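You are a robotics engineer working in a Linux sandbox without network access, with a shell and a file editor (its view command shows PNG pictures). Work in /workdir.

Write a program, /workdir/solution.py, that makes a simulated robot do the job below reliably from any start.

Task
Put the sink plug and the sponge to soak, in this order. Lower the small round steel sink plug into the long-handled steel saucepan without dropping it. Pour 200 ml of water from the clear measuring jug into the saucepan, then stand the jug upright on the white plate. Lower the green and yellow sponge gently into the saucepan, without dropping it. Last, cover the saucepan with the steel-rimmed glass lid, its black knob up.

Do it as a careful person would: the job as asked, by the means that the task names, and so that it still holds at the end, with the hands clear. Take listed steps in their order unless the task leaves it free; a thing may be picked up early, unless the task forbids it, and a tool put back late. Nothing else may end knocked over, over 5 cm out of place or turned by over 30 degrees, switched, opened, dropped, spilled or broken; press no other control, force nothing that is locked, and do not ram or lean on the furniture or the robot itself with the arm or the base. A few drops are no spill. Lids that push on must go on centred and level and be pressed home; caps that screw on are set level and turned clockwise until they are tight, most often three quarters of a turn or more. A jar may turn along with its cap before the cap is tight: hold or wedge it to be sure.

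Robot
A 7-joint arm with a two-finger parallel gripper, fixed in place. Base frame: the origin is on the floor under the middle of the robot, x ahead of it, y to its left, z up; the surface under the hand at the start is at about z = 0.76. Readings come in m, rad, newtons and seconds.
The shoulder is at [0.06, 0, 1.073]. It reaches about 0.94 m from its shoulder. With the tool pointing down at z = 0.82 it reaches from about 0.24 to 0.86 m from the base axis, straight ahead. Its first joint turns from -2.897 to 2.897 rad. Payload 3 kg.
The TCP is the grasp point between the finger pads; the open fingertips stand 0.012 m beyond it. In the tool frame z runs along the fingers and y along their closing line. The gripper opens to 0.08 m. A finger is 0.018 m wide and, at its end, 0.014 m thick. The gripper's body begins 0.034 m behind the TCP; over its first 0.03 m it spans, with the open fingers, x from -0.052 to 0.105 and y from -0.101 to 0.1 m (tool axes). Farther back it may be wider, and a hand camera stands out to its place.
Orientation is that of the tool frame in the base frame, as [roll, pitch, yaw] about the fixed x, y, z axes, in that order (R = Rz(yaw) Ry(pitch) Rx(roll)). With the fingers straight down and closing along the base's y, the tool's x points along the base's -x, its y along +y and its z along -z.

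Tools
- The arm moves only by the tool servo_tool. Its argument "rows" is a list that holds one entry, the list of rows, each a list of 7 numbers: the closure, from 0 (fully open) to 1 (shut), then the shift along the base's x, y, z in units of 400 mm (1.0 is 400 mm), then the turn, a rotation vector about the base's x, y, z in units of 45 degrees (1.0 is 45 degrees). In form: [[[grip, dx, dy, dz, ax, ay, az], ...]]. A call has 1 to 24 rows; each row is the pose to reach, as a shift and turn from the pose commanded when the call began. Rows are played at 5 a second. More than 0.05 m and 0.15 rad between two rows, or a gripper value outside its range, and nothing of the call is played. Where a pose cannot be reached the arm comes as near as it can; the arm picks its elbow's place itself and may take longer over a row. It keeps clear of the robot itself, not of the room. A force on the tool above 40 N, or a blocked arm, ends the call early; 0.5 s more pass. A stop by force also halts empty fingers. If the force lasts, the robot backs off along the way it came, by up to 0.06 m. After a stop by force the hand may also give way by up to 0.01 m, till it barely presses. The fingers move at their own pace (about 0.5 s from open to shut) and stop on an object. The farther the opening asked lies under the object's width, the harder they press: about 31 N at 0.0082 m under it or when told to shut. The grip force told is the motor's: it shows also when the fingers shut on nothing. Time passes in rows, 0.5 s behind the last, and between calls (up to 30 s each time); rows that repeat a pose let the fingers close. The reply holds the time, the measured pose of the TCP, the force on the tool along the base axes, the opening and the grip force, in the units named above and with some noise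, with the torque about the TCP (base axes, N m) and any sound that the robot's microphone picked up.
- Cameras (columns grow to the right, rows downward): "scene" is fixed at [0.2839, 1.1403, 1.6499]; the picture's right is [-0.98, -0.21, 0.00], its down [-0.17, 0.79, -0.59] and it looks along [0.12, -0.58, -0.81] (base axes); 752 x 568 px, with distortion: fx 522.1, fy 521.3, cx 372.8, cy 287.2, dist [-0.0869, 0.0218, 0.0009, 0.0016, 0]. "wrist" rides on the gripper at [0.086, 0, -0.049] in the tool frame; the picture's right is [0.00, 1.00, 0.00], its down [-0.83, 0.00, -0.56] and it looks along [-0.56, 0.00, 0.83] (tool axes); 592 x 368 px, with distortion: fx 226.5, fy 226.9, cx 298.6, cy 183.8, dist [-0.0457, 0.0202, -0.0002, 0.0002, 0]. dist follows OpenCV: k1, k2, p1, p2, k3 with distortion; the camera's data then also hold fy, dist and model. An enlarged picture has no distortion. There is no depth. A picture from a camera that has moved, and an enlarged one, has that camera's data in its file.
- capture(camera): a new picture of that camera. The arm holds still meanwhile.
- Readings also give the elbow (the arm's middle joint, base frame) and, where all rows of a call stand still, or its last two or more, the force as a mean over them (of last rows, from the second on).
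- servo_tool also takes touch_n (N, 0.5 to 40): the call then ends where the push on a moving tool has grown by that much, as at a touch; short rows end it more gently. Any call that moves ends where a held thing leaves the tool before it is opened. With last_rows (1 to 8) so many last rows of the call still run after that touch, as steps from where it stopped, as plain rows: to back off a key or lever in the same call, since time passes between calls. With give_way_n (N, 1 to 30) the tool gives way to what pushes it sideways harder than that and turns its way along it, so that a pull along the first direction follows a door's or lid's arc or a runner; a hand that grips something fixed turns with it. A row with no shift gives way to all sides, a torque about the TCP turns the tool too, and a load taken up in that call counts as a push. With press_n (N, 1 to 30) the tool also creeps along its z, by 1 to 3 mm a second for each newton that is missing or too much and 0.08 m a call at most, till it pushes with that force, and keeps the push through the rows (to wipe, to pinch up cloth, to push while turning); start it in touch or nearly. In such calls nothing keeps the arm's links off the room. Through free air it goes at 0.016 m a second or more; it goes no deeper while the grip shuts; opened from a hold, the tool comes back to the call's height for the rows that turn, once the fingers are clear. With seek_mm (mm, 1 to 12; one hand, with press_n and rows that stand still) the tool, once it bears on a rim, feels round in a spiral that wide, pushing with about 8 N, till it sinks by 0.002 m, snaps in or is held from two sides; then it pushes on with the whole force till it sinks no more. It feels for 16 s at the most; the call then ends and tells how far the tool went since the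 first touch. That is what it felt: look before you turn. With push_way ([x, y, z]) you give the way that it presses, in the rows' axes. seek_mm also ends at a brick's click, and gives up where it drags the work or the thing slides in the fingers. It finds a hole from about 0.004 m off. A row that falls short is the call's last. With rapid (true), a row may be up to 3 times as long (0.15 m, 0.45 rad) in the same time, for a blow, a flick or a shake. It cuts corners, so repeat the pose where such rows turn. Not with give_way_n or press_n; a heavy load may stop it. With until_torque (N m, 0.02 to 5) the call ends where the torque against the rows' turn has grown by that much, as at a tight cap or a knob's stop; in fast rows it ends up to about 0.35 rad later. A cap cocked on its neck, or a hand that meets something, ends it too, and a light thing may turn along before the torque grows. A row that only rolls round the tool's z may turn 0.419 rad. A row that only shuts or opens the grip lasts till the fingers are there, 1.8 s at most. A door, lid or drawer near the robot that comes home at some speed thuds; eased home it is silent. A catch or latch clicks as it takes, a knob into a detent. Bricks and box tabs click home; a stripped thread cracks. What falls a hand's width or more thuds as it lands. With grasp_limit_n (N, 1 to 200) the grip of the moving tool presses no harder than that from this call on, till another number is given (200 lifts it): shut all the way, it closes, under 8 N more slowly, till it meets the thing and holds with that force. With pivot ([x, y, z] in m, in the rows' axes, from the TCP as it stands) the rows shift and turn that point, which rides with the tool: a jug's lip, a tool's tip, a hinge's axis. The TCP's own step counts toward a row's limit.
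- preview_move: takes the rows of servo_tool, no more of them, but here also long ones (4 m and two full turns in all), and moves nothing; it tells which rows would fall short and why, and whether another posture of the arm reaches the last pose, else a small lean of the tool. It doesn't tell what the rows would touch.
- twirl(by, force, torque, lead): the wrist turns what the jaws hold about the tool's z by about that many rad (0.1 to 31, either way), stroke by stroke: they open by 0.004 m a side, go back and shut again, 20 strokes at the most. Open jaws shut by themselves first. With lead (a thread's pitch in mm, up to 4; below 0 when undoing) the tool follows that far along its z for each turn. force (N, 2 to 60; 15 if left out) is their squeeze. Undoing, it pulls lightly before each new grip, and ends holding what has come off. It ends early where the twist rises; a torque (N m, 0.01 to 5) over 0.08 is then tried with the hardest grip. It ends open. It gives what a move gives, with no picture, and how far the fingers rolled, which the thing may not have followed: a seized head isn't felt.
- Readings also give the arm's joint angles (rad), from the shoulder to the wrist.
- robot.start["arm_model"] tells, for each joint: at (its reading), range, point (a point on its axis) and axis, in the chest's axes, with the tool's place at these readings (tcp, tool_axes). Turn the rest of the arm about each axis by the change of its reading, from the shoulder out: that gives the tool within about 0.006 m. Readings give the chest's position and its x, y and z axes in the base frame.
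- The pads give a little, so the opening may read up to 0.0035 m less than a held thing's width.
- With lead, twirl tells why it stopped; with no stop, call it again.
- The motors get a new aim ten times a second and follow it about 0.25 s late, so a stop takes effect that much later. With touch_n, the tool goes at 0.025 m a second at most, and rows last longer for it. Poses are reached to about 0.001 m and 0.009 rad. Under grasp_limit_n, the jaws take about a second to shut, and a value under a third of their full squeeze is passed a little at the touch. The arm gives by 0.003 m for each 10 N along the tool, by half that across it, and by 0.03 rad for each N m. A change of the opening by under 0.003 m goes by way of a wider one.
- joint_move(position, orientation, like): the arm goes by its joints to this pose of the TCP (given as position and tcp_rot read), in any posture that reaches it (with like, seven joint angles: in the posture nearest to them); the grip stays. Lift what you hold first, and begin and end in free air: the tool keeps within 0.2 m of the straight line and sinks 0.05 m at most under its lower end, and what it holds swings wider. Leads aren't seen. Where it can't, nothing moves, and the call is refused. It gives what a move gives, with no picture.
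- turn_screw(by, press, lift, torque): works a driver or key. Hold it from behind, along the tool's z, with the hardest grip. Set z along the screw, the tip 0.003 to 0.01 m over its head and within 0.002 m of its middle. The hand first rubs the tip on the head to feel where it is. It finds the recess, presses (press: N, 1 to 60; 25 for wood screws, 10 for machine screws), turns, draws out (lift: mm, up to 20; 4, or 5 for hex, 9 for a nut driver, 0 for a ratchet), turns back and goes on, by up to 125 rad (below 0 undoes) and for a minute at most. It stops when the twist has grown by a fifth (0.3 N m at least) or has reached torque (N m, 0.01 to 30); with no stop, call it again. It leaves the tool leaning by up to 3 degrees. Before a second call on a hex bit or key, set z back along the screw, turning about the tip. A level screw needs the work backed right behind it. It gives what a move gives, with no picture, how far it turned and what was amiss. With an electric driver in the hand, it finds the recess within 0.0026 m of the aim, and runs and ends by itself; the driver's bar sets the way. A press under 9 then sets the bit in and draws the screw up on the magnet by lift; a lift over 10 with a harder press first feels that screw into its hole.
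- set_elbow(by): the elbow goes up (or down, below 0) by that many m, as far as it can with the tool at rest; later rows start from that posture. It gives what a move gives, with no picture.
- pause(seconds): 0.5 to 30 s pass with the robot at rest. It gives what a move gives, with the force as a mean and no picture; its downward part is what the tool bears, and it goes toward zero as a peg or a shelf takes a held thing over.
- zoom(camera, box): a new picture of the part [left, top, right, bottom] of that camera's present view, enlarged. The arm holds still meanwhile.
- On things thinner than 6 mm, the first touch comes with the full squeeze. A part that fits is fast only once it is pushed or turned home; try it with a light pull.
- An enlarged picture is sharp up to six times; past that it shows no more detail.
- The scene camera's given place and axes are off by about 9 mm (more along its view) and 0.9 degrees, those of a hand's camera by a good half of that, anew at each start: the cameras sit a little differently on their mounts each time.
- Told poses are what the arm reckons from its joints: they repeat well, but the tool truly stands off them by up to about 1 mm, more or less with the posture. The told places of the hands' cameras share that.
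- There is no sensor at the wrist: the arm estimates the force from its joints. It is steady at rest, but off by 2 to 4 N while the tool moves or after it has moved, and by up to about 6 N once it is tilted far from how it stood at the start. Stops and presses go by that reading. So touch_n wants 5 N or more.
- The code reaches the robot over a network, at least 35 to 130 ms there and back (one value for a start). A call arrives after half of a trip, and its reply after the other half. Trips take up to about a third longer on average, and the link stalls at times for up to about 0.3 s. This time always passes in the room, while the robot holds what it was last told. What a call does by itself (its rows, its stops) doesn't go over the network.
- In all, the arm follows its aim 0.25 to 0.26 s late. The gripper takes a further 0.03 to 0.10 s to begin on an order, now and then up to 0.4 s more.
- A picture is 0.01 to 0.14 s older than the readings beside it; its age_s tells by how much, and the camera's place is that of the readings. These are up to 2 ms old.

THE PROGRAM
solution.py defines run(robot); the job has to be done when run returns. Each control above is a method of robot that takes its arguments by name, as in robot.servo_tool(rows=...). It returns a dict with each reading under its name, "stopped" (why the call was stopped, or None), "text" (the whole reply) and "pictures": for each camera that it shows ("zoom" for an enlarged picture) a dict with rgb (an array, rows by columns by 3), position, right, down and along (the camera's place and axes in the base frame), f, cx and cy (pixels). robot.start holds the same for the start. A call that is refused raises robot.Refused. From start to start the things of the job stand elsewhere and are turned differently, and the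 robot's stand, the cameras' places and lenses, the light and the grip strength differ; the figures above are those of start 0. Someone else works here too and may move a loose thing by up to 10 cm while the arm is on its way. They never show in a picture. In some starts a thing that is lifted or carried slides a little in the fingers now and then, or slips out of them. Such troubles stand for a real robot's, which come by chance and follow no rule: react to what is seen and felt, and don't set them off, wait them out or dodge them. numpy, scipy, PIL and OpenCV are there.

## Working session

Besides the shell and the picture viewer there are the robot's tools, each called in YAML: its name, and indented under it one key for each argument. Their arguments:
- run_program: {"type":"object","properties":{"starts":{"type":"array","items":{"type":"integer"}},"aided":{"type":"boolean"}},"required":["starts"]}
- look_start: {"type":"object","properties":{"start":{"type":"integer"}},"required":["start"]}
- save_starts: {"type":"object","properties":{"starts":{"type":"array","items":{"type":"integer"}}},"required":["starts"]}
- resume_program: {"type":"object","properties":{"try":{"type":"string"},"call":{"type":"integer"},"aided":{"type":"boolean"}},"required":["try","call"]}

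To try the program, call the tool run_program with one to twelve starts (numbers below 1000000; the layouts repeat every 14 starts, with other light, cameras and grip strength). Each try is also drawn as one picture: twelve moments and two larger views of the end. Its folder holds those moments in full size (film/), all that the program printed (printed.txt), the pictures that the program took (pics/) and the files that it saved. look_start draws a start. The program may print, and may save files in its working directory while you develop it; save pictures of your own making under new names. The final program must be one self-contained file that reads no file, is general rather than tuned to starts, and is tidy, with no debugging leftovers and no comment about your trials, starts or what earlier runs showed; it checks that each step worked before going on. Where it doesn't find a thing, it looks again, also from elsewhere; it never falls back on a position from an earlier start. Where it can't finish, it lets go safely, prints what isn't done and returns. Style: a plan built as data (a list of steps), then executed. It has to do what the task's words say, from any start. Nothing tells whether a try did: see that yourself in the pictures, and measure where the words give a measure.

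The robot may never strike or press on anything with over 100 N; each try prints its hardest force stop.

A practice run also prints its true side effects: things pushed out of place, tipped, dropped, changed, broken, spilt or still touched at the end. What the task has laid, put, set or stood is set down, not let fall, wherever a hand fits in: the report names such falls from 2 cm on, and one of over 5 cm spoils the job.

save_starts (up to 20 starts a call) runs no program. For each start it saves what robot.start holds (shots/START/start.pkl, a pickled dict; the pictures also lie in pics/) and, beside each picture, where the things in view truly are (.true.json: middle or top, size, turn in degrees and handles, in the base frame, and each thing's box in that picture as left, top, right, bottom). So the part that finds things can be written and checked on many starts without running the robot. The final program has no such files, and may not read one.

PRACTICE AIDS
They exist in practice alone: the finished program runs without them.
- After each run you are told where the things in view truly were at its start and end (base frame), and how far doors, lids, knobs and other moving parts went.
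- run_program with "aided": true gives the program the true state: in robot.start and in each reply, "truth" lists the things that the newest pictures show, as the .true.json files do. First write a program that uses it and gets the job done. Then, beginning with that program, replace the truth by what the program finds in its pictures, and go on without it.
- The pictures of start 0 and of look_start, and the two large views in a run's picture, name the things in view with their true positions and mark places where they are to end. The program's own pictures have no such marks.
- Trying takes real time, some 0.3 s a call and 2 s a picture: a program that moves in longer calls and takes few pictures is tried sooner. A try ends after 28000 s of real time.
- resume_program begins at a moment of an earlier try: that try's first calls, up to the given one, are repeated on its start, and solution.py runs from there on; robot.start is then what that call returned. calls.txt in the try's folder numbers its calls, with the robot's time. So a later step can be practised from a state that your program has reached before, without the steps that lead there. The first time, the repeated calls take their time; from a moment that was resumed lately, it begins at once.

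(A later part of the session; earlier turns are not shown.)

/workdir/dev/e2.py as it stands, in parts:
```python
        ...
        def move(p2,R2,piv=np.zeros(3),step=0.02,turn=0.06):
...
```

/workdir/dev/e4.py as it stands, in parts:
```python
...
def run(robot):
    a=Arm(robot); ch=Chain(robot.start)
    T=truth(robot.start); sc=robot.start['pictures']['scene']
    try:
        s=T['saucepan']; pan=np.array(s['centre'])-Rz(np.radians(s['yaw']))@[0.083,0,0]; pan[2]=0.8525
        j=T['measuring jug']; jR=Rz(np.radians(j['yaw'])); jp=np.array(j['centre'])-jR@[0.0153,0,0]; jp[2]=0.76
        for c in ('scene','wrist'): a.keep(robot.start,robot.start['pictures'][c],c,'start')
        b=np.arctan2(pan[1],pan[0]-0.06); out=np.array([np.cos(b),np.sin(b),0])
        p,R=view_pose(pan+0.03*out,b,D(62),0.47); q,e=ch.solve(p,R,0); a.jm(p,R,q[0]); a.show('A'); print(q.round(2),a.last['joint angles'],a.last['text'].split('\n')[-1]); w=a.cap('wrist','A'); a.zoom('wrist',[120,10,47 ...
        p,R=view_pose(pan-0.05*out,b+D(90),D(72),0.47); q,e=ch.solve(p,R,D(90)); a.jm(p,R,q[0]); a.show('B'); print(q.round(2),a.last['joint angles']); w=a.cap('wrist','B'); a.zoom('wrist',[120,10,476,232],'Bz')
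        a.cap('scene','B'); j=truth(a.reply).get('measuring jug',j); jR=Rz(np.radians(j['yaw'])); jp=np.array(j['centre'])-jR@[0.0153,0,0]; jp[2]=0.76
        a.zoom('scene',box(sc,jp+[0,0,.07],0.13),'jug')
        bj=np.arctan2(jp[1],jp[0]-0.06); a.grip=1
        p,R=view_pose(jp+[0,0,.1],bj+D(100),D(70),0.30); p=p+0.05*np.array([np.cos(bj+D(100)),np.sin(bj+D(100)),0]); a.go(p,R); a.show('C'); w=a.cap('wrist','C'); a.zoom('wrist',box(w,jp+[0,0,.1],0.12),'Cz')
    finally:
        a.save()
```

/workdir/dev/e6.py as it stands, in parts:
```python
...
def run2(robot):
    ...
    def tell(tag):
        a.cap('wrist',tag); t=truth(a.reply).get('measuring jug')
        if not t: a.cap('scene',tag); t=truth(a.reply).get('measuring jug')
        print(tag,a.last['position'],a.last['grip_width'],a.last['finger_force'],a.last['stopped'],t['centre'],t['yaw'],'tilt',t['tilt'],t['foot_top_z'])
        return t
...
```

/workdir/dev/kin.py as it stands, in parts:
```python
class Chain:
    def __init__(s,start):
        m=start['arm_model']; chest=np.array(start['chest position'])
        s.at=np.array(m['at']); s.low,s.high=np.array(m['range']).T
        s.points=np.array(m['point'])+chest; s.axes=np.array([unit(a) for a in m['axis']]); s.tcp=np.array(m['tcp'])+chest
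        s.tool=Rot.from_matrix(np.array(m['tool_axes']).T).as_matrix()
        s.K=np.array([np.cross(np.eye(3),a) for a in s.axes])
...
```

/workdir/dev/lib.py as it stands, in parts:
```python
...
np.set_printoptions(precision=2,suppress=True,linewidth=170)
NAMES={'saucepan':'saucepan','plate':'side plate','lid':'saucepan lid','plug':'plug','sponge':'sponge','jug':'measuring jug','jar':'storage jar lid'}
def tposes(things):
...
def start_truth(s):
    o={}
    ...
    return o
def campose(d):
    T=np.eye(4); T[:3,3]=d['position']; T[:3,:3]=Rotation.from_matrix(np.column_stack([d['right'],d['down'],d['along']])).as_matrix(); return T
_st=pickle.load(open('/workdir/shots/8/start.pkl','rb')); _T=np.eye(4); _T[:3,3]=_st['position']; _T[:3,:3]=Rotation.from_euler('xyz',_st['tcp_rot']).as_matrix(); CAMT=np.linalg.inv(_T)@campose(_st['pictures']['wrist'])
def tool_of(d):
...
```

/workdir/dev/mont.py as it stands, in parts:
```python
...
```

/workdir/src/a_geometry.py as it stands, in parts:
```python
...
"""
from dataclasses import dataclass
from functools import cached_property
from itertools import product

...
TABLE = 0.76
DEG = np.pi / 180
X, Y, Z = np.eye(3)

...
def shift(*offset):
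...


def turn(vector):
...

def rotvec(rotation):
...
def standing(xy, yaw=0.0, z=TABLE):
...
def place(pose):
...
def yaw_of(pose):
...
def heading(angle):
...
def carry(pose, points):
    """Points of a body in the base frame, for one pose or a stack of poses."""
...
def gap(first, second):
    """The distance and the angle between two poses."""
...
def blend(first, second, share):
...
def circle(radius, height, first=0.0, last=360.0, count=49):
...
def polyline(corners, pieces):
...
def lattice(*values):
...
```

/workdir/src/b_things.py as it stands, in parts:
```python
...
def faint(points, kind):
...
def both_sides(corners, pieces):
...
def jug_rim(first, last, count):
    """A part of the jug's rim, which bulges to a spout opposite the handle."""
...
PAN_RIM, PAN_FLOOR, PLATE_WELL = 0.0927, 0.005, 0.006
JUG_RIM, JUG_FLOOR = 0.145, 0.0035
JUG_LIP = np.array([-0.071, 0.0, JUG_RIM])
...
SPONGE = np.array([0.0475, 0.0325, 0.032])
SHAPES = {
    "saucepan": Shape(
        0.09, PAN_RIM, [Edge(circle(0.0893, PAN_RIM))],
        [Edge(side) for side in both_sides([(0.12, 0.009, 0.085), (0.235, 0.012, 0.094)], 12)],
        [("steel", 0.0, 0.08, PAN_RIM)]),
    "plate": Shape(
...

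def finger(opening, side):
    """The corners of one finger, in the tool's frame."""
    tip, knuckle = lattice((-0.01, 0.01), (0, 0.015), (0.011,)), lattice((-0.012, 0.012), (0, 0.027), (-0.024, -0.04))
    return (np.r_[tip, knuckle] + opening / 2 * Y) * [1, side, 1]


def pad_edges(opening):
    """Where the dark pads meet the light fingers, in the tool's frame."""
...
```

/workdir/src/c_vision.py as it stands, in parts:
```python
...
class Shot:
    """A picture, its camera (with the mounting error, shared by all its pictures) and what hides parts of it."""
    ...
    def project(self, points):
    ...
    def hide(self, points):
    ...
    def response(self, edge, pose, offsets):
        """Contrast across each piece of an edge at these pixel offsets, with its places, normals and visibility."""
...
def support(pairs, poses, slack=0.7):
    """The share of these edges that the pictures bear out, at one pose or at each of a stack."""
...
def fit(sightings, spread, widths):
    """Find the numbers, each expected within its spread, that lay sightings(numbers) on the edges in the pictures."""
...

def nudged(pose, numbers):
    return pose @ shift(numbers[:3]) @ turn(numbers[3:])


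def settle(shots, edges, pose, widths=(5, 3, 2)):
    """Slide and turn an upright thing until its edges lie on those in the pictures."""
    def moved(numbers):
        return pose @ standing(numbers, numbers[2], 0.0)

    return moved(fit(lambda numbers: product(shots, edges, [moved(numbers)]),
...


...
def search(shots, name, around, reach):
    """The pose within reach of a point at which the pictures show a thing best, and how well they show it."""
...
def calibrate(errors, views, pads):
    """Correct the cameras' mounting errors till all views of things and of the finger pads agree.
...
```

View /workdir/view/a.png

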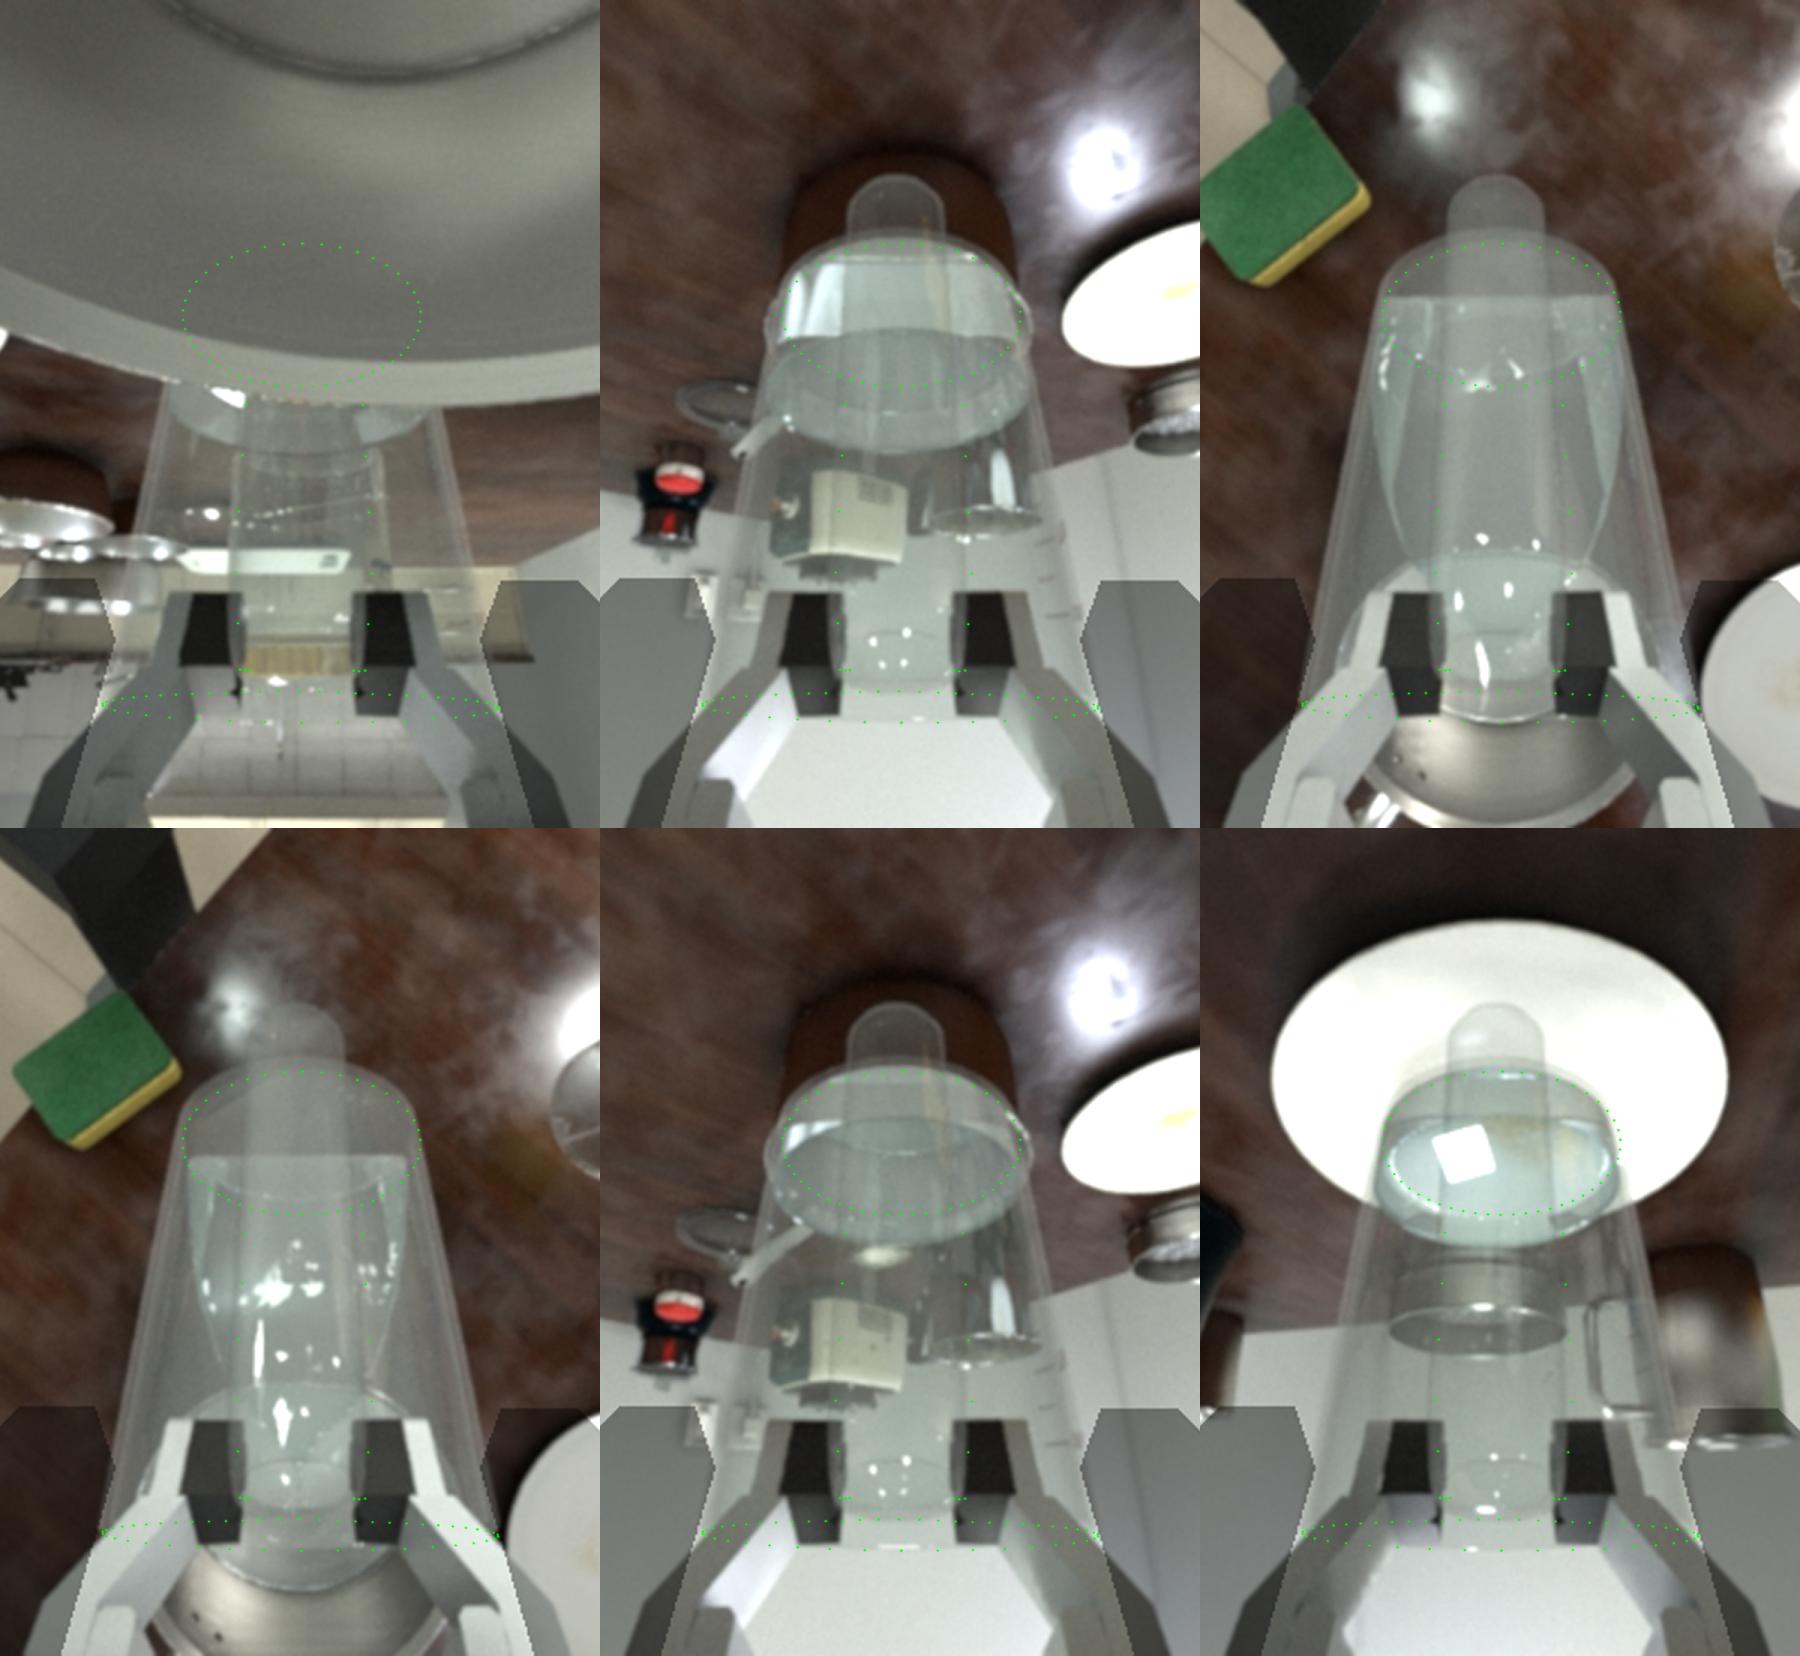

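```bash
cd /workdir && python - <<'E'
p='/workdir/src/b_things.py'; s=open(p).read()
s=s.replace('''def finger(opening''','''JUG_FROM_HAND = [faint(points, "any") for points in (
    circle(0.05, 0.001, -70, 70, 21), *both_sides([(0.0165, 0.0479, 0.01), (0.0198, 0.0539, 0.105)], 12),
    carry(shift(0.096, 0, 0.039) @ turn(90 * DEG * Y), circle(0.011, 0.0, -80, 80, 9)))]
JUG_FROM_AFAR = [faint(jug_rim(0, 360, 73), "ridge"), faint(circle(0.05, 0.002), "any")]


def bulk(name):
    """Points all over a thing."""
    shape = SHAPES[name]
    if name == "sponge":
        return SPONGE * lattice((-1, 0, 1), (-1, 1), (0, 1))
    if name == "jug":
        return np.concatenate([jug_rim(0, 360, 25), *(circle(0.05 + 0.07 * z, z, count=25) for z in (0, 0.05, 0.1))])
    if name in ("lid", "plug"):
        return np.r_[circle(shape.radius, 0, count=25), circle(shape.radius / 4, shape.height, count=9)]
    return np.r_[circle(shape.radius, 0, count=25), circle(shape.radius, shape.height, count=25)]


def posts(name, pose):
    """Upright cylinders (x, y, top, radius) that together enclose a thing."""
    shape = SHAPES[name]
    whole = (0, 0, shape.height, shape.radius)
    parts = np.array({
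        "saucepan": [whole, *((x, 0, 0.097, 0.016) for x in np.arange(0.1, 0.26, 0.02))],
        "jug": [whole, (-0.05, 0, JUG_RIM, 0.022), (0.07, 0, 0.138, 0.014), (0.09, 0, 0.138, 0.014)],
        "lid": [(0, 0, 0.02, 0.09), (0, 0, 0.035, 0.06), (0, 0, shape.height, 0.02)],
        "sponge": [(x, 0, shape.height, 0.038) for x in (-0.02, 0.02)]}.get(name, [whole]))
    return np.column_stack([carry(pose, parts[:, :3]), parts[:, 3]])


def jug_bore(height):
    return 0.048 + 0.0095 * height / JUG_RIM


def upright_ml(level):
    return np.pi * jug_bore((level + JUG_FLOOR) / 2) ** 2 * (level - JUG_FLOOR) * 1e6


def waterline(tilt, height=JUG_FLOOR):
    """The x at which the water's surface crosses this height in a jug that has stopped pouring at this tilt."""
    return (JUG_RIM - height) / np.tan(tilt) - 0.065


def tilted_ml(tilt):
    """What stays in the jug at this tilt."""
    heights = np.linspace(JUG_FLOOR, JUG_RIM, 200)
    share = np.clip(waterline(tilt, heights) / jug_bore(heights), -1, 1)
    areas = jug_bore(heights) ** 2 * (np.arccos(-share) + share * np.sqrt(1 - share ** 2))
    return areas.mean() * (JUG_RIM - JUG_FLOOR) * 1e6


def tilt_leaving(ml):
    return brentq(lambda tilt: tilted_ml(tilt) - max(ml, 1), 5 * DEG, 89 * DEG)


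CAMERA, CAMERA_DIP = np.array([0.086, 0, -0.049]), 55.8 * DEG
HAND = np.r_[lattice((-0.018, 0.018), np.linspace(-0.095, 0.095, 11), (-0.034,)),
             lattice((-0.03, 0.03), np.linspace(-0.101, 0.101, 11), (-0.05, -0.1)),
             lattice((-0.052,), (-0.017, 0.017), (-0.045, -0.082))]
HAND_CAMERA = np.array([(x, y, z) for x, z in ((0.095, -0.051), (0.11, -0.072), (0.076, -0.065), (0.04, -0.12))
                        for y in (-0.018, 0, 0.018)])


def finger(opening''')
open(p,'w').write(s)
p='/workdir/src/c_vision.py'; s=open(p).read()
a=s.index("def nudged"); b=s.index("def settle"); s=s[:a]+s[b:]
open(p,'w').write(s)
E
cat > src/d_arm.py <<'E'
# ---------------------------------------------------------------- the arm

class Setback(Exception):
    """A step did not go as planned."""


def pointing(yaw=0.0, lean=0.0):
    """The tool pointing down with its camera on the side of this yaw, and leaning over to that side."""
    return turn(yaw * Z) @ turn(lean * Y) @ turn(np.pi * X)


def at_height(pose, z):
    return shift(0, 0, z - pose[2, 3]) @ pose


class Chain:
    """The arm's kinematics, for many postures at once."""

    def __init__(self, start):
        model, chest = start["arm_model"], np.array(start["chest position"])
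        self.rest, self.tcp = np.array(model["at"]), model["tcp"] + chest
        self.points, self.axes = model["point"] + chest, np.array(model["axis"])
        self.tool = Rotation.from_matrix(np.transpose(model["tool_axes"])).as_matrix()
        self.low, self.high = (np.array(model["range"]) + [0.06, -0.06]).T
        self.low[3] = 0.68  # short of the stretched elbow

    def forward(self, joints):
        """The tool's places and axes, and those of the joints."""
        rotation, offset, points, axes = np.tile(np.eye(3), (len(joints), 1, 1)), 0, [], []
        for point, axis, angles in zip(self.points, self.axes, (joints - self.rest).T):
            points.append(rotation @ point + offset)
            axes.append(rotation @ axis)
            rotation = rotation @ Rotation.from_rotvec(angles[:, None] * axis).as_matrix()
            offset = points[-1] - rotation @ point
        return rotation @ self.tcp + offset, rotation @ self.tool, np.stack(points, 1), np.stack(axes, 1)

    def bearing(self, points):
        away = points - self.points[0]
        return np.arctan2(away[..., 1], away[..., 0])

    def twist(self, poses):
        """How far the hand is turned against the arm, counted within the last joint's range."""
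        angle = np.arctan2(poses[..., 1, 1], poses[..., 0, 1]) - np.pi / 2 - self.bearing(place(poses))
        return (angle + 125 * DEG) % (2 * np.pi) - 125 * DEG

    def solve(self, poses):
        """Elbow-up postures for these poses, and by how much each falls short."""
        joints = np.tile([0, 0.3, 0, 1.8, 0, 1.0, 0], (len(poses), 1))
        joints[:, 0], joints[:, 6] = self.bearing(place(poses)), -self.twist(poses)
        for _ in range(30):
            joints = np.clip(joints, self.low, self.high)
            tcp, rotation, points, axes = self.forward(joints)
            error = np.c_[place(poses) - tcp, 0.3 * rotvec(poses[:, :3, :3] @ rotation.swapaxes(1, 2))]
            jacobian = np.concatenate([np.cross(axes, tcp[:, None] - points), 0.3 * axes], 2)
            ease = np.tile([1, 1, 0.3, 1, 1, 1, 1], (len(poses), 1))[..., None]
            for _ in range(2):
                moving = jacobian * ease
                step = (ease * moving @ np.linalg.solve(moving.swapaxes(1, 2) @ moving + 1e-4 * np.eye(6),
                                                        error[..., None]))[..., 0]
                ease[(joints <= self.low) & (step < 0) | (joints >= self.high) & (step > 0)] = 0
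            joints = joints + step / np.maximum(1, abs(step).max(1, keepdims=True) / 0.3)
        return np.clip(joints, self.low, self.high), np.linalg.norm(error, axis=1)

    def strain(self, poses):
        """0 for an easy pose, about 1 for one at a joint's limit, and far more for one out of reach."""
        joints, short = self.solve(poses.reshape(-1, 4, 4))
        room = np.minimum(joints - self.low, self.high - joints).min(1)
        return (np.clip(1 - room / 0.35, 0, 1) + 1000 * short).reshape(poses.shape[:-2])


class Arm:
    """Moves of the tool, each reckoned from where the tool was last measured."""

    def __init__(self, robot):
        self.robot, self.reading, self.chain = robot, robot.start, Chain(robot.start)
        self.opening = 0.08

    @property
    def pose(self):
        return shift(self.reading["position"]) @ turn(Rotation.from_euler("xyz", self.reading["tcp_rot"]).as_rotvec())

    @property
    def width(self):
        return self.reading["grip_width"]

    def play(self, poses, **options):
        """Pass through these poses, five a second; give the reason if the move was stopped."""
        here = self.pose
        rows = [[1 - self.opening / 0.08, *(place(pose) - place(here)) / 0.4,
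                 *rotvec(pose[:3, :3] @ here[:3, :3].T) / (45 * DEG)] for pose in poses]
        self.reading = self.robot.servo_tool(rows=[np.array(rows).tolist()], **options)
        return self.reading["stopped"]

    def glide(self, *goals, speed=0.22, spin=0.7, touch=None):
        """Ease through these poses at no more than this speed and spin; tell whether a touch ended the move."""
        path = [self.pose, *goals]
        seconds = np.cumsum([0, *(max(np.divide(gap(*leg), (speed, spin))) + 1e-6 for leg in zip(path, goals))])
        calls = int(seconds[-1] // 3) + 1
        ticks = np.linspace(0, 1, int(7.5 * seconds[-1] / calls) + 3)[1:]
        for call in range(calls):
            shares = np.interp((call + ticks ** 2 * (3 - 2 * ticks)) / calls * seconds[-1], seconds, range(len(path)))
            legs = np.minimum(shares.astype(int), len(goals) - 1)
            stop = self.play([blend(path[leg], path[leg + 1], share - leg) for leg, share in zip(legs, shares)],
                             **({"touch_n": touch} if touch else {}))
            if stop and touch and "left the tool" not in stop:
                return True
            if stop:
                raise Setback(stop)
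        distance, angle = gap(self.pose, goals[-1])
        if distance > 0.008 or angle > 0.06:
            raise Setback("the arm did not reach its goal")
        return False

    def swing(self, goal, **pace):
        """Glide to a pose, turning the hand the way round that the last joint allows."""
        here, chain = self.pose, self.chain
        angle = chain.twist(goal) + chain.bearing(place(goal)) - chain.twist(here) - chain.bearing(place(here))

        def turned(pose, by):
            return shift(place(pose)) @ turn(by * Z) @ shift(-place(pose)) @ pose

        self.glide(blend(turned(here, angle / 2), turned(goal, -angle / 2), 0.5), goal, **pace)

    def jump(self, goal):
        """Take the empty hand to a pose in free air, in a fresh elbow-up posture."""
        try:
            self.reading = self.robot.joint_move(
                position=place(goal).tolist(), like=self.chain.solve(goal[None])[0][0].tolist(),
                orientation=Rotation.from_matrix(goal[:3, :3]).as_euler("xyz").tolist())
        except self.robot.Refused:
            self.swing(goal)
        if self.reading["stopped"]:
            raise Setback(self.reading["stopped"])

    def jaws(self, opening):
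        self.opening = opening
        self.play([self.pose] * 3)

    def outline(self):
        """Clouds of points, each round one part of the arm."""
        joints = self.chain.forward(np.array([self.reading["joint angles"]]))[2][0]
        spine = [joints[0] - 0.33 * Z, *joints[[0, 2, 3, 5]], *carry(self.pose, np.outer([-0.24, -0.15], Z))]
        ball = lattice(*[(-1, -0.4, 0.4, 1)] * 3)
        ball *= 0.065 / np.linalg.norm(ball, axis=1, keepdims=True)
        return [carry(self.pose, HAND), carry(self.pose, HAND_CAMERA),
                *(np.r_[ball + first, ball + second] for first, second in zip(spine, spine[1:]))]


E
cat > src/e_job.py <<'E'
# ---------------------------------------------------------------- what the robot knows of the table

SURE = {"jug": 0.5, "saucepan": 0.62, "plate": 0.7, "lid": 0.62, "plug": 0.75, "sponge": 0.6, "jar": 0.6, "grinder": 0.7}


class Eyes:
    """Takes pictures and keeps track of where the things stand and how one sits in the hand."""

    def __init__(self, robot, arm):
        self.robot, self.arm = robot, arm
        self.errors = {"wrist": np.zeros(6), "scene": np.zeros(6)}
        self.where, self.held, self.seat = {}, None, None
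        self.first = {camera: self.prepare(camera, robot.start["pictures"][camera]) for camera in self.errors}
        self.first_pose = arm.pose

    def prepare(self, camera, picture, target=None):
        """A shot in which all is marked that may hide the target."""
        shot, tool = Shot(picture, self.errors[camera]), self.arm.pose
        hiding = [carry(tool, finger(self.arm.width, side)) for side in (1, -1)]
        if camera == "scene":
            hiding += self.arm.outline()
        if self.held == "lid" and target != "lid":
            rim = carry(tool @ self.seat, np.stack([circle(0.074, 0.0), circle(0.074, 0.012), circle(0.094, 0.01)], 1))
            hiding += [np.r_[first, second] for first, second in zip(rim, rim[1:])]
        elif self.held not in (None, "jug", target):
            hiding.append(carry(tool @ self.seat, bulk(self.held)))
        if target in self.where:
            distance = {name: np.hypot(*(place(pose) - picture["position"])[:2]) for name, pose in self.where.items()}
            hiding += [carry(self.where[name], bulk(name)) for name in ("saucepan", "jar", "grinder")
                       if distance.get(name, np.inf) < distance[target] - 0.07]
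        for points in hiding:
            shot.hide(points)
        return shot

    def capture(self, camera, target=None):
        return self.prepare(camera, self.robot.capture(camera=camera)["pictures"][camera], target)

    def zoom(self, camera, target, pose):
        """An enlarged picture of a thing at this pose."""
        back = self.first_pose @ np.linalg.inv(self.arm.pose) if camera == "wrist" else np.eye(4)
        pixels, size = self.first[camera].project(carry(back @ pose, bulk(target))), self.first[camera].clear.shape[::-1]
        margin = 0.15 * np.ptp(pixels, axis=0).max()
        low = np.clip(pixels.min(0) - margin, 0, np.subtract(size, 60))
        box = np.r_[low, np.clip(pixels.max(0) + margin, low + 60, size)].astype(int).tolist()
        return self.prepare(camera, self.robot.zoom(camera=camera, box=box)["pictures"]["zoom"], target)

    def viewpoints(self, focus):
        """Tool poses from which the hand's camera overlooks this point from different sides."""
        bearing = self.arm.chain.bearing(focus)
        for side, dip, beyond in ((0, 62, 0.03), (90, 72, -0.05), (-70, 72, -0.1), (150, 80, -0.2)):
            tool = pointing(bearing + (side + 180) * DEG, CAMERA_DIP - dip * DEG)
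            back = np.sin(dip * DEG) * Z - np.cos(dip * DEG) * heading(bearing + side * DEG)
            pose = standing(focus + beyond * heading(bearing), z=TABLE + 0.09) @ shift(0.47 * back) @ tool @ shift(-CAMERA)
            while self.arm.chain.strain(pose) > 2 and np.hypot(*place(pose)[:2]) > 0.5:
                pose = shift(-0.05 * heading(bearing)) @ pose
            yield pose

    def survey(self):
        """Look over the table from two sides, bring the cameras into agreement and find the things."""
        scene = self.first["scene"].picture
        focus = scene["position"] + scene["along"] * (TABLE - scene["position"][2]) / scene["along"][2]
        pose, score = max((search([shot], "saucepan", focus, 0.65) for shot in self.first.values()), key=second)
        focus = place(pose) if score > SURE["saucepan"] else focus
        shots = list(self.first.values())
        for viewpoint in islice(self.viewpoints(focus), 2):
            self.arm.jump(viewpoint)
            shots.append(self.capture("wrist"))
        views = []
        for name in ("saucepan", "plate", "lid", "plug", "jar", "grinder"):
            found = sorted(((*search([shot], name, focus, 0.6), shot) for shot in shots), key=second)
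            views += [(shot, name, pose) for pose, score, shot in found
                      if score > SURE[name] and gap(pose, found[-1][0])[0] < 0.07]
        pads = [(Shot(shots[-1].picture, self.errors["wrist"]), edge, self.arm.pose) for edge in pad_edges(self.arm.width)]
        self.where = calibrate(self.errors, views, pads)
        for name in ("saucepan", "jug", "sponge"):
            self.spot(name, shots, focus, 0.6)
        self.focus = focus

    def spot(self, name, shots, around, reach):
        """Note where these pictures show a thing; tell whether they do."""
        pose, score = search(shots, name, around, reach)
        if score > SURE[name]:
            self.where[name] = pose
        return score > SURE[name]

    def glance(self, name):
        """Look from here whether a thing is still about where it was."""
        if name not in self.where:
            return False
        shots = [self.capture(camera, name) for camera in self.errors]
        return any(self.spot(name, some, place(self.where[name]), 0.14) for some in (shots, shots[:1], shots[1:]))

    def find(self, name):
        """Look for a thing from here and, with an empty hand, from elsewhere."""
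        if self.glance(name):
            return self.where[name]
        around = place(standing(place(self.where[name]))) if name in self.where else self.focus
        for viewpoint in () if self.held else self.viewpoints(around):
            self.arm.jump(viewpoint)
            shots = [self.capture(camera) for camera in self.errors]
            if any(self.spot(name, shots, around, reach) for reach in (0.2, 0.6)):
                return self.where[name]
        raise Setback(f"the {name} is not to be seen")

    def sight_held(self):
        """Measure how the jug or the lid now sits in the fingers."""
        tool, rings = self.arm.pose, SHAPES[self.held].rings
        edges = {"wrist": JUG_FROM_HAND, "scene": JUG_FROM_AFAR} if self.held == "jug" else {"wrist": rings, "scene": rings}
        pairs = [pair for camera in edges for pair in product([self.zoom(camera, self.held, tool @ self.seat)], edges[camera])]
        swung = np.array([turn(angle * DEG * Y) @ self.seat for angle in np.arange(-12, 12, 0.25)])
        seat = swung[support(pairs, tool @ swung, 2.0).argmax()]

        def moved(numbers):
            return shift(numbers[:3]) @ turn(numbers[3:]) @ seat

        seat = moved(fit(lambda numbers: [(*pair, tool @ moved(numbers)) for pair in pairs],
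                         np.array([0.002, 0.001, 0.002, 0.02, 0.04, 0.02]), (10, 5, 3)))
        score = support(pairs, tool @ seat)
        if score > 0.45:
            self.seat = seat
        return score

    def read_level(self, pose, lowest):
        """The millilitres in the upright jug, and how clearly the water's edge shows."""
        shots = [self.zoom(camera, "jug", pose) for camera in self.errors]
        pose = settle(shots, JUG_FROM_AFAR, pose)
        levels = np.arange(lowest, 0.12, 0.00025)
        scores = [support(product(shots, [faint(circle(jug_bore(level), level), "any")]), pose, 0.0) for level in levels]
        return upright_ml(levels[np.argmax(scores)]), max(scores) - np.median(scores)

    def read_tilt(self):
        """The tilt of the pouring jug as the waterline on its floor shows it, else as it sits in the hand."""
        pose = self.arm.pose @ self.seat
        shot, tilt = self.zoom("wrist", "jug", pose), np.arccos(pose[2, 2])
        tilts = tilt + np.arange(-4, 4, 0.05) * DEG
        line = faint(polyline([(0, -0.04, JUG_FLOOR), (0, 0.04, JUG_FLOOR)], 16), "step")
        contrast = shot.response(line, np.array([pose @ shift(waterline(each) * X) for each in tilts]), np.zeros(1))[0]
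        scores = np.median(contrast[..., 0], axis=1)
        return tilts[scores.argmax()] if scores.max() > 0.4 else tilt, tilt, scores.max()


# ---------------------------------------------------------------- the job

POUR_ML = 200
HOVER = TABLE + 0.24  # from here up the empty hand may move freely
CARRY = TABLE + 0.165  # the underside of a carried thing passes over all that stands on the table
TALLEST = TABLE + 0.15
WITH_WATER = {"speed": 0.13, "spin": 0.45}
YAWS = np.arange(0, 360, 10) * DEG


@dataclass
class Grasp:
    """The jaws' opening before and in a grasp, the widths that mean a hold, and the way in (in the thing's frame)."""
    before: float
    holding: float
    widths: tuple
    entry: np.ndarray = field(default_factory=lambda: np.zeros(3))


GRASPS = {"plug": Grasp(0.044, 0.0, (0.008, 0.024)), "jug": Grasp(0.044, 0.0, (0.017, 0.026), 0.006 * X),
          "sponge": Grasp(0.08, 0.048, (0.045, 0.06)), "lid": Grasp(0.066, 0.0, (0.025, 0.044))}


def jug_grip(lean):
    """The handle's top pinched with the fingertips braced against the wall, so that the jug cannot swivel."""
    return shift(0.0555 + 0.0105 * np.cos(lean) + 0.009 * np.sin(lean), 0, 0.127) @ pointing(0, lean)


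def pouring(pan, yaw, tilt):
    """The jug at this tilt with its lip over the saucepan, as low as its belly allows."""
    height = PAN_RIM + np.interp(tilt / DEG, (0, 30, 50, 58, 70), (0.217, 0.115, 0.057, 0.045, 0.035))
    return standing(place(pan), yaw) @ shift(0.033, 0, height) @ turn(-tilt * Y) @ shift(-JUG_LIP)


class Job:
    def __init__(self, robot):
        self.robot, self.arm = robot, Arm(robot)
        self.eyes = Eyes(robot, self.arm)
        self.to_leave = self.left = None

    def cost(self, options, opening, ignore=(), load=None):
        """How hard each option (a row of tool poses) is for the arm, and how near it comes to other things."""
        options = np.array(options)
        hand = carry(options, np.r_[HAND, HAND_CAMERA, finger(opening, 1), finger(opening, -1)])
        points = hand if load is None else np.concatenate([hand, carry(options, load)], 2)
        others = np.concatenate([posts(name, pose)[ignore.get(name, 0):] for name, pose in self.eyes.where.items()])
        offsets = points[..., None, :] - others[:, :3]
        room = np.maximum(np.hypot(offsets[..., 0], offsets[..., 1]) - others[:, 3], offsets[..., 2]).min((1, 2, 3))
        return self.arm.chain.strain(options).max(1) + np.interp(room, (-0.1, 0.003, 0.012, 0.03), (100, 5, 1, 0))

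    def choose(self, options, costs):
        """The index of the cheapest option, with a small liking for those that need little turning."""
        twist = self.arm.chain.twist
        costs = costs + 0.1 * abs(twist(np.array(options)[:, 0]) - twist(self.arm.pose))
        if costs.min() > 8:
            raise Setback("there is no safe way for the hand")
        return costs.argmin()

    def rise(self):
        if self.arm.pose[2, 3] < HOVER - 0.005:
            self.arm.glide(at_height(self.arm.pose, HOVER))

    def pick(self, name, grips, dislikes):
        """Take a thing by the best of these grips (tool poses in its frame), and lift it."""
        arm, eyes, grasp = self.arm, self.eyes, GRASPS[name]

        def best(pose):
            options = [[pose @ grip, at_height(pose @ grip, HOVER)] for grip in grips]
            return options[self.choose(options, self.cost(options, grasp.before, {name: 99}) + dislikes)][0]

        def follow(goal, old):
            new = eyes.where[name]
            period = {"jug": 2 * np.pi, "sponge": np.pi}.get(name, 1e-9)
            angle = (yaw_of(new) - yaw_of(old) + period / 2) % period - period / 2
            return shift(place(new)) @ turn(angle * Z) @ shift(-place(old)) @ goal, new

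        pose = eyes.find(name)
        goal = best(pose)
        arm.jump(at_height(goal, HOVER))
        arm.opening = grasp.before
        for height, slack in ((goal[2, 3] + 0.04, 0.015), (goal[2, 3], 0.006)):
            if not eyes.glance(name):
                raise Setback(f"the {name} is not under the hand")
            aimed, (goal, pose) = goal, follow(goal, pose)
            if gap(aimed, goal)[0] > slack or gap(aimed, goal)[1] > 0.15:
                raise Setback(f"the {name} has been moved")
            entry = shift(pose[:3, :3] @ grasp.entry) @ goal
            if height > goal[2, 3] + 0.01:
                arm.glide(at_height(entry, HOVER - 0.03), at_height(entry, height))
            elif arm.glide(at_height(entry, height + 0.03), entry, goal, touch=12):
                raise Setback(f"the fingers met something on their way to the {name}")
        arm.jaws(grasp.holding)
        if not grasp.widths[0] < arm.width < grasp.widths[1]:
            raise Setback(f"the fingers missed the {name}")
        eyes.held, eyes.seat, self.home = name, np.linalg.inv(arm.pose) @ pose, eyes.where.pop(name)
        free = shift(0.012 * Z - pose[:3, :3] @ grasp.entry * 1.5) @ goal
        arm.glide(free, at_height(free, goal[2, 3] + CARRY - pose[2, 3]), speed=0.13)
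        self.check_hold()

    def check_hold(self):
        low, high = GRASPS[self.eyes.held].widths
        if not low < self.arm.width < high:
            raise Setback(f"the {self.eyes.held} left the tool")

    def set_down(self, goal, beyond=0.012):
        """Lower what is held till it is felt to stand."""
        self.arm.glide(shift(0.012 * Z) @ goal, speed=0.1, spin=0.4)
        for _ in range(2):
            self.arm.glide(shift(-beyond * Z) @ goal, speed=0.012, touch=6)
            if self.arm.pose[2, 3] < goal[2, 3] + 0.004:
                break

    def release(self, opening, pose):
        self.arm.jaws(opening)
        self.eyes.where[self.eyes.held], self.eyes.held = pose, None

    def bring(self, target, ways, ignore, **pace):
        """Carry what is held to the start of the best of ways(the target's pose); give that way's index."""
        arm, eyes = self.arm, self.eyes
        for _ in range(4):
            pose = eyes.where[target]
            options = ways(pose)
            index = self.choose(options, self.cost(options, arm.width + 0.02, ignore, carry(eyes.seat, bulk(eyes.held))))
            arm.swing(options[index][0], **pace)
            self.check_hold()
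            if gap(eyes.find(target), pose)[0] < 0.015:
                return index
        raise Setback(f"the {target} does not stay in its place")

    def survey(self):
        self.eyes.survey()
        for name in ("saucepan", "plate", *GRASPS):
            if name not in self.eyes.where:
                self.eyes.find(name)

    def put_plug(self):
        """The hand is wider than the saucepan, so it dips in at one side, rolled so that one end of it goes in too."""
        arm, eyes = self.arm, self.eyes
        choices = lattice(YAWS, np.array([0, -15, 15]) * DEG)
        self.pick("plug", [shift(0.026 * Z) @ pointing(*choice) for choice in choices], 8 * abs(choices[:, 1]))

        def dips(pan):
            return [[standing(place(pan), yaw) @ shift(0, -aside, z) @ pointing() @ turn(-16 * DEG * X) @ turn(3 * DEG * Y)
                     for aside, z in ((0.034, CARRY - TABLE + 0.03), (0.034, 0.09), (0.038, 0.07), (0.038, 0.044))]
                    for yaw in YAWS]

        index = self.bring("saucepan", dips, {"saucepan": 1})
        above, rim, inside, floor = dips(eyes.where["saucepan"])[index]
        arm.glide(above, rim, speed=0.1)
        arm.glide(inside, shift(-0.002 * Z) @ floor, speed=0.02, touch=7)
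        if arm.pose[2, 3] > floor[2, 3] + 0.008:
            raise Setback("the hand does not get down into the saucepan")
        self.release(0.03, standing(place(arm.pose @ eyes.seat), z=TABLE + PAN_FLOOR))
        arm.glide(inside, rim, speed=0.05)
        self.rise()

    def stands(self, plate, seat):
        return [[standing(place(plate), yaw, z) @ np.linalg.inv(seat) for z in (CARRY, TABLE + PLATE_WELL)] for yaw in YAWS]

    def pours(self, pan, seat):
        return [[pouring(pan, yaw, tilt * DEG) @ np.linalg.inv(seat) for tilt in (0, 30, 50, 76)] for yaw in YAWS]

    def take_jug(self):
        eyes = self.eyes
        leans = np.array([10, 16, 22, 28, 34]) * DEG
        dislikes = []
        for seat in (np.linalg.inv(jug_grip(lean)) for lean in leans):
            load = carry(seat, bulk("jug"))
            dislikes.append(self.cost(self.pours(eyes.where["saucepan"], seat), 0.044, {"saucepan": 1, "jug": 99}, load).min()
                            + self.cost(self.stands(eyes.where["plate"], seat), 0.044, {"plate": 1, "jug": 99}, load).min())
        if self.left is None:
            self.left = eyes.read_level(eyes.find("jug"), 0.028)[0]
            self.to_leave = self.left - POUR_ML
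        self.pick("jug", [jug_grip(lean) for lean in leans], np.array(dislikes) + leans)
        eyes.sight_held()

    def pour(self):
        arm, eyes = self.arm, self.eyes
        if eyes.held != "jug":
            self.take_jug()
        yaw = YAWS[self.bring("saucepan", lambda pan: self.pours(pan, eyes.seat), {"saucepan": 1}, **WITH_WATER)]

        def tip(goal, spin):
            tilts = np.linspace(np.arccos(min((arm.pose @ eyes.seat)[2, 2], 1)), goal, 12)[1:]
            arm.glide(*(pouring(eyes.where["saucepan"], yaw, tilt) @ np.linalg.inv(eyes.seat) for tilt in tilts),
                      speed=0.13, spin=spin)

        tip(tilt_leaving(self.left) - 7 * DEG, 0.4)
        eyes.sight_held()
        last = tilt_leaving(self.to_leave)
        aim = last - 4 * DEG
        for _ in range(4):
            tip(aim, 0.12)
            arm.reading = self.robot.pause(seconds=3)
            eyes.sight_held()
            shown, tilt, _ = eyes.read_tilt()
            self.left = tilted_ml(shown)
            if self.left < self.to_leave + 4:
                break
            aim = tilt + last - shown
        tip(0, 0.4)

    def stand_jug(self):
        arm, eyes = self.arm, self.eyes
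        yaw = YAWS[self.bring("plate", lambda plate: self.stands(plate, eyes.seat), {"plate": 1}, **WITH_WATER)]
        goal = standing(place(eyes.where["plate"]), yaw, TABLE + PLATE_WELL)
        arm.glide(shift(0.04 * Z) @ goal @ np.linalg.inv(eyes.seat), **WITH_WATER)
        eyes.sight_held()
        self.set_down(goal @ np.linalg.inv(eyes.seat))
        self.release(0.055, goal)
        back = shift(0.005 * goal[:3, 0]) @ arm.pose
        arm.glide(back, at_height(back, HOVER), speed=0.13)
        eyes.read_level(eyes.find("jug"), 0.012)

    def put_sponge(self):
        """Taken slantwise by one end, the sponge hangs low enough to reach the floor while the hand stays over the rim."""
        arm, eyes = self.arm, self.eyes
        choices = lattice((0, np.pi), (0, np.pi), (1, 0.5, 0))
        self.pick("sponge", [turn(end * Z) @ shift(0.028 * slant, 0, 0.029) @ pointing(0, 22 * DEG * slant) @ turn(flip * Z)
                             for end, flip, slant in choices], 2 * (1 - choices[:, 2]))
        eyes.zoom("wrist", "plug", eyes.where["plug"])

        def dips(pan):
            away = place(pan) - place(eyes.where["plug"])
            side = np.arctan2(away[1], away[0])
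            return [[standing(place(pan) + 0.008 * heading(side), z=z) @ pointing(side + angle * DEG)
                     @ shift(-0.8 * eyes.seat[0, 3] * X) for z in (HOVER, TABLE + PAN_RIM - 0.032)]
                    for angle in (90, -90, 75, -75, 105, -105)]

        index = self.bring("saucepan", dips, {"saucepan": 1, "plug": 1})
        above, floor = dips(eyes.where["saucepan"])[index]
        arm.glide(above, shift(0.02 * Z) @ floor, speed=0.1)
        arm.glide(floor, speed=0.02, touch=7)
        eyes.capture("wrist"); eyes.zoom("scene", "saucepan", eyes.where["saucepan"])
        self.release(0.072, standing(place(eyes.where["saucepan"]), z=TABLE + PAN_FLOOR))
        self.rise()
        eyes.glance("sponge")

    def put_lid(self):
        arm, eyes = self.arm, self.eyes
        choices = lattice(YAWS, np.array([0, 10, 20, 30]) * DEG)
        self.pick("lid", [shift(0.05 * Z) @ pointing(*choice) for choice in choices], 2 * choices[:, 1])
        eyes.sight_held()

        def covers(pan):
            return [[standing(place(pan), yaw, z) @ np.linalg.inv(eyes.seat) for z in (CARRY, TABLE + 0.086)] for yaw in YAWS]

        index = self.bring("saucepan", covers, {"saucepan": 99, "plug": 1, "sponge": 99})
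        eyes.sight_held()
        self.set_down(covers(eyes.where["saucepan"])[index][1])
        self.release(0.066, at_height(eyes.where["saucepan"], TABLE + 0.086))
        arm.glide(at_height(arm.pose, HOVER + 0.1))
        eyes.glance("lid")


def run(robot):
    job = Job(robot)
    for step in (job.survey, job.put_plug, job.pour, job.stand_jug, job.put_sponge, job.put_lid):
        step()
E
sed -i 's/from itertools import product/from itertools import islice, product\nfrom operator import itemgetter/; s/import dataclass/import dataclass, field/; s/^X, Y, Z = np.eye(3)/X, Y, Z = np.eye(3)\nsecond = itemgetter(1)/' src/a_geometry.py
cat > dev/t11.py <<'E'
from lib import *
class R: pass
for s in range(14):
    r=R(); r.start=pickle.load(open(f'shots/{s}/start.pkl','rb')); j=Job(r); T=start_truth(s); T['grinder']=T['saucepan']@shift(.15,.25,0); T['jar']=T['saucepan']@shift(-.345,.015,0); j.eyes.where=W=dict(T); t=time.time(); ch=j.arm.chain
    def pick(name,grips,dis):
        o=[[W[name]@g,at_height(W[name]@g,HOVER)] for g in grips]; c=j.cost(o,GRASPS[name].before,{name:99}); i=(c+dis).argmin(); return i,c,ch.twist(o[i][0])/DEG
    ch_=lattice(YAWS,np.array([0,-15,15])*DEG); i,c,tw=pick('plug',[shift(.026*Z)@pointing(*x) for x in ch_],8*abs(ch_[:,1])); out=f"{s} plug {c[i]:.1f} n={(c<1).sum()}"; W.pop('plug')
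    leans=np.array([10,16,22,28,34])*DEG; i,c,tw=pick('jug',[jug_grip(l) for l in leans],0); out+=f" | jug {c.round(1)} tw {tw:.0f}"; a=[];b=[]
    for l in leans:
        seat=np.linalg.inv(jug_grip(l)); load=carry(seat,bulk('jug'))
        o=j.pours(W['saucepan'],seat); c=j.cost(o,.044,{'saucepan':1,'jug':99},load); a.append(f"{c.min():.1f}/{(c<2).sum()}")
        o=j.stands(W['plate'],seat); c=j.cost(o,.044,{'plate':1,'jug':99},load); b.append(f"{c.min():.1f}/{(c<2).sum()}"); k=c.argmin()
    out+=f" pour {' '.join(a)} stand {' '.join(b)}"; W['jug']=standing(place(W['plate']),YAWS[k])
    ch_=lattice((0,np.pi),(0,np.pi),(1,)); i,c,tw=pick('sponge',[turn(e*Z)@shift(.028*sl,0,.029)@pointing(0,22*DEG*sl)@turn(f*Z) for e,f,sl in ch_],0); out+=f" | sponge {c.round(1)}"
    ch_=lattice(YAWS,np.array([0,10,20,30])*DEG); i,c,tw=pick('lid',[shift(.05*Z)@pointing(*x) for x in ch_],2*ch_[:,1]); out+=f" | lid {c[i]:.1f} lean {ch_[i,1]/DEG:.0f}"
    print(out,round(time.time()-t,1))
E
python dev/t11.py
```

```text
0 plug 0.0 n=88 | jug [ 1.6  2.1  3.1 10.7 19.6] tw 232 pour 0.0/11 0.0/13 0.0/15 0.0/19 0.0/19 stand 0.0/8 0.0/10 0.0/11 0.0/12 0.0/12 | sponge [0.6 0.  0.  0. ] | lid 0.0 lean 10 0.6
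1 plug 0.0 n=94 | jug [0.3 0.2 0.2 0.1 0.4] tw 104 pour 0.0/9 0.0/9 0.0/11 0.0/12 0.0/16 stand 18.4/0 0.9/2 0.1/6 0.0/8 0.0/10 | sponge [1. 0. 0. 0.] | lid 0.0 lean 0 0.7
2 plug 0.7 n=78 | jug [0.3 0.2 0.2 0.1 0.4] tw 115 pour 0.0/14 0.0/15 0.0/19 0.0/20 0.0/20 stand 0.0/15 0.0/15 0.0/15 0.0/15 0.0/15 | sponge [0.6 1.  3.3 2.3] | lid 0.2 lean 30 0.6
3 plug 0.0 n=91 | jug [0. 0. 0. 0. 0.] tw 9 pour 0.0/6 0.0/7 0.0/7 0.0/8 0.0/10 stand 12.1/0 0.5/5 0.0/7 0.0/9 0.0/9 | sponge [0. 0. 1. 0.] | lid 0.0 lean 0 0.7
4 plug 0.5 n=16 | jug [0.4 0.4 0.3 0.3 0.3] tw 9 pour 0.0/18 0.0/21 0.0/21 0.0/21 0.0/20 stand 0.0/14 0.0/15 0.0/15 0.0/15 0.0/16 | sponge [ 0.8  0.8 41.8  2.8] | lid 0.0 lean 0 0.7
5 plug 0.0 n=97 | jug [0.2 0.2 0.1 0.1 0.4] tw 112 pour 0.0/15 0.0/17 0.0/20 0.0/20 0.0/20 stand 0.0/13 0.0/13 0.0/13 0.0/15 0.0/15 | sponge [ 1.  39.8  1.3  0. ] | lid 0.0 lean 10 0.7
6 plug 0.5 n=9 | jug [0.3 0.2 0.2 0.1 0.4] tw 109 pour 0.0/11 0.0/13 0.0/15 0.0/19 0.0/19 stand 0.0/8 0.0/10 0.0/12 0.0/12 0.0/12 | sponge [ 1.7  0.7 19.5 19.5] | lid 0.0 lean 0 0.6
7 plug 0.3 n=17 | jug [0.3 0.2 0.2 0.1 0.4] tw 111 pour 0.0/18 0.0/21 0.0/21 0.0/21 0.0/20 stand 0.0/16 0.0/16 0.0/16 0.0/16 0.0/16 | sponge [0.3 0.3 1.  0. ] | lid 0.0 lean 0 0.7
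8 plug 0.0 n=99 | jug [0.3 0.2 0.2 0.1 0.4] tw 112 pour 0.0/19 0.0/21 0.0/21 0.0/21 0.0/20 stand 0.0/17 0.0/17 0.0/17 0.0/17 0.0/17 | sponge [0.1 0.1 1.  0.9] | lid 0.1 lean 10 0.7
9 plug 0.0 n=97 | jug [0.3 0.2 0.2 0.1 0.4] tw 116 pour 0.0/11 0.0/13 0.0/15 0.0/19 0.0/19 stand 0.0/14 0.0/15 0.0/15 0.0/16 0.0/16 | sponge [0.6 0.6 1.  0. ] | lid 0.0 lean 10 0.7
10 plug 0.0 n=96 | jug [0.  0.  0.  0.  0.1] tw 25 pour 0.0/20 0.0/20 0.0/20 0.0/20 0.0/20 stand 0.0/16 0.0/16 0.0/16 0.0/16 0.0/16 | sponge [1.  1.  0.2 0.2] | lid 0.0 lean 20 0.7
11 plug 0.0 n=96 | jug [0.3 0.2 0.2 0.1 0.4] tw 111 pour 0.0/18 0.0/21 0.0/21 0.0/21 0.0/20 stand 0.0/14 0.0/14 0.0/15 0.0/15 0.0/15 | sponge [1.3 0.5 0.6 0.6] | lid 0.2 lean 20 0.7
12 plug 0.7 n=15 | jug [0.3 0.2 0.2 0.1 0.4] tw 104 pour 0.0/9 0.0/9 0.0/11 0.0/12 0.0/16 stand 13.4/0 0.6/4 0.0/7 0.0/9 0.0/9 | sponge [1.  0.9 0.  0. ] | lid 0.0 lean 10 0.7
13 plug 0.0 n=99 | jug [0.3 0.2 0.2 0.1 0.4] tw 113 pour 0.0/9 0.0/10 0.0/10 0.0/12 0.0/14 stand 0.0/8 0.0/10 0.0/11 0.0/12 0.0/12 | sponge [0.3 1.  0.7 0. ] | lid 0.0 lean 0 0.6
```

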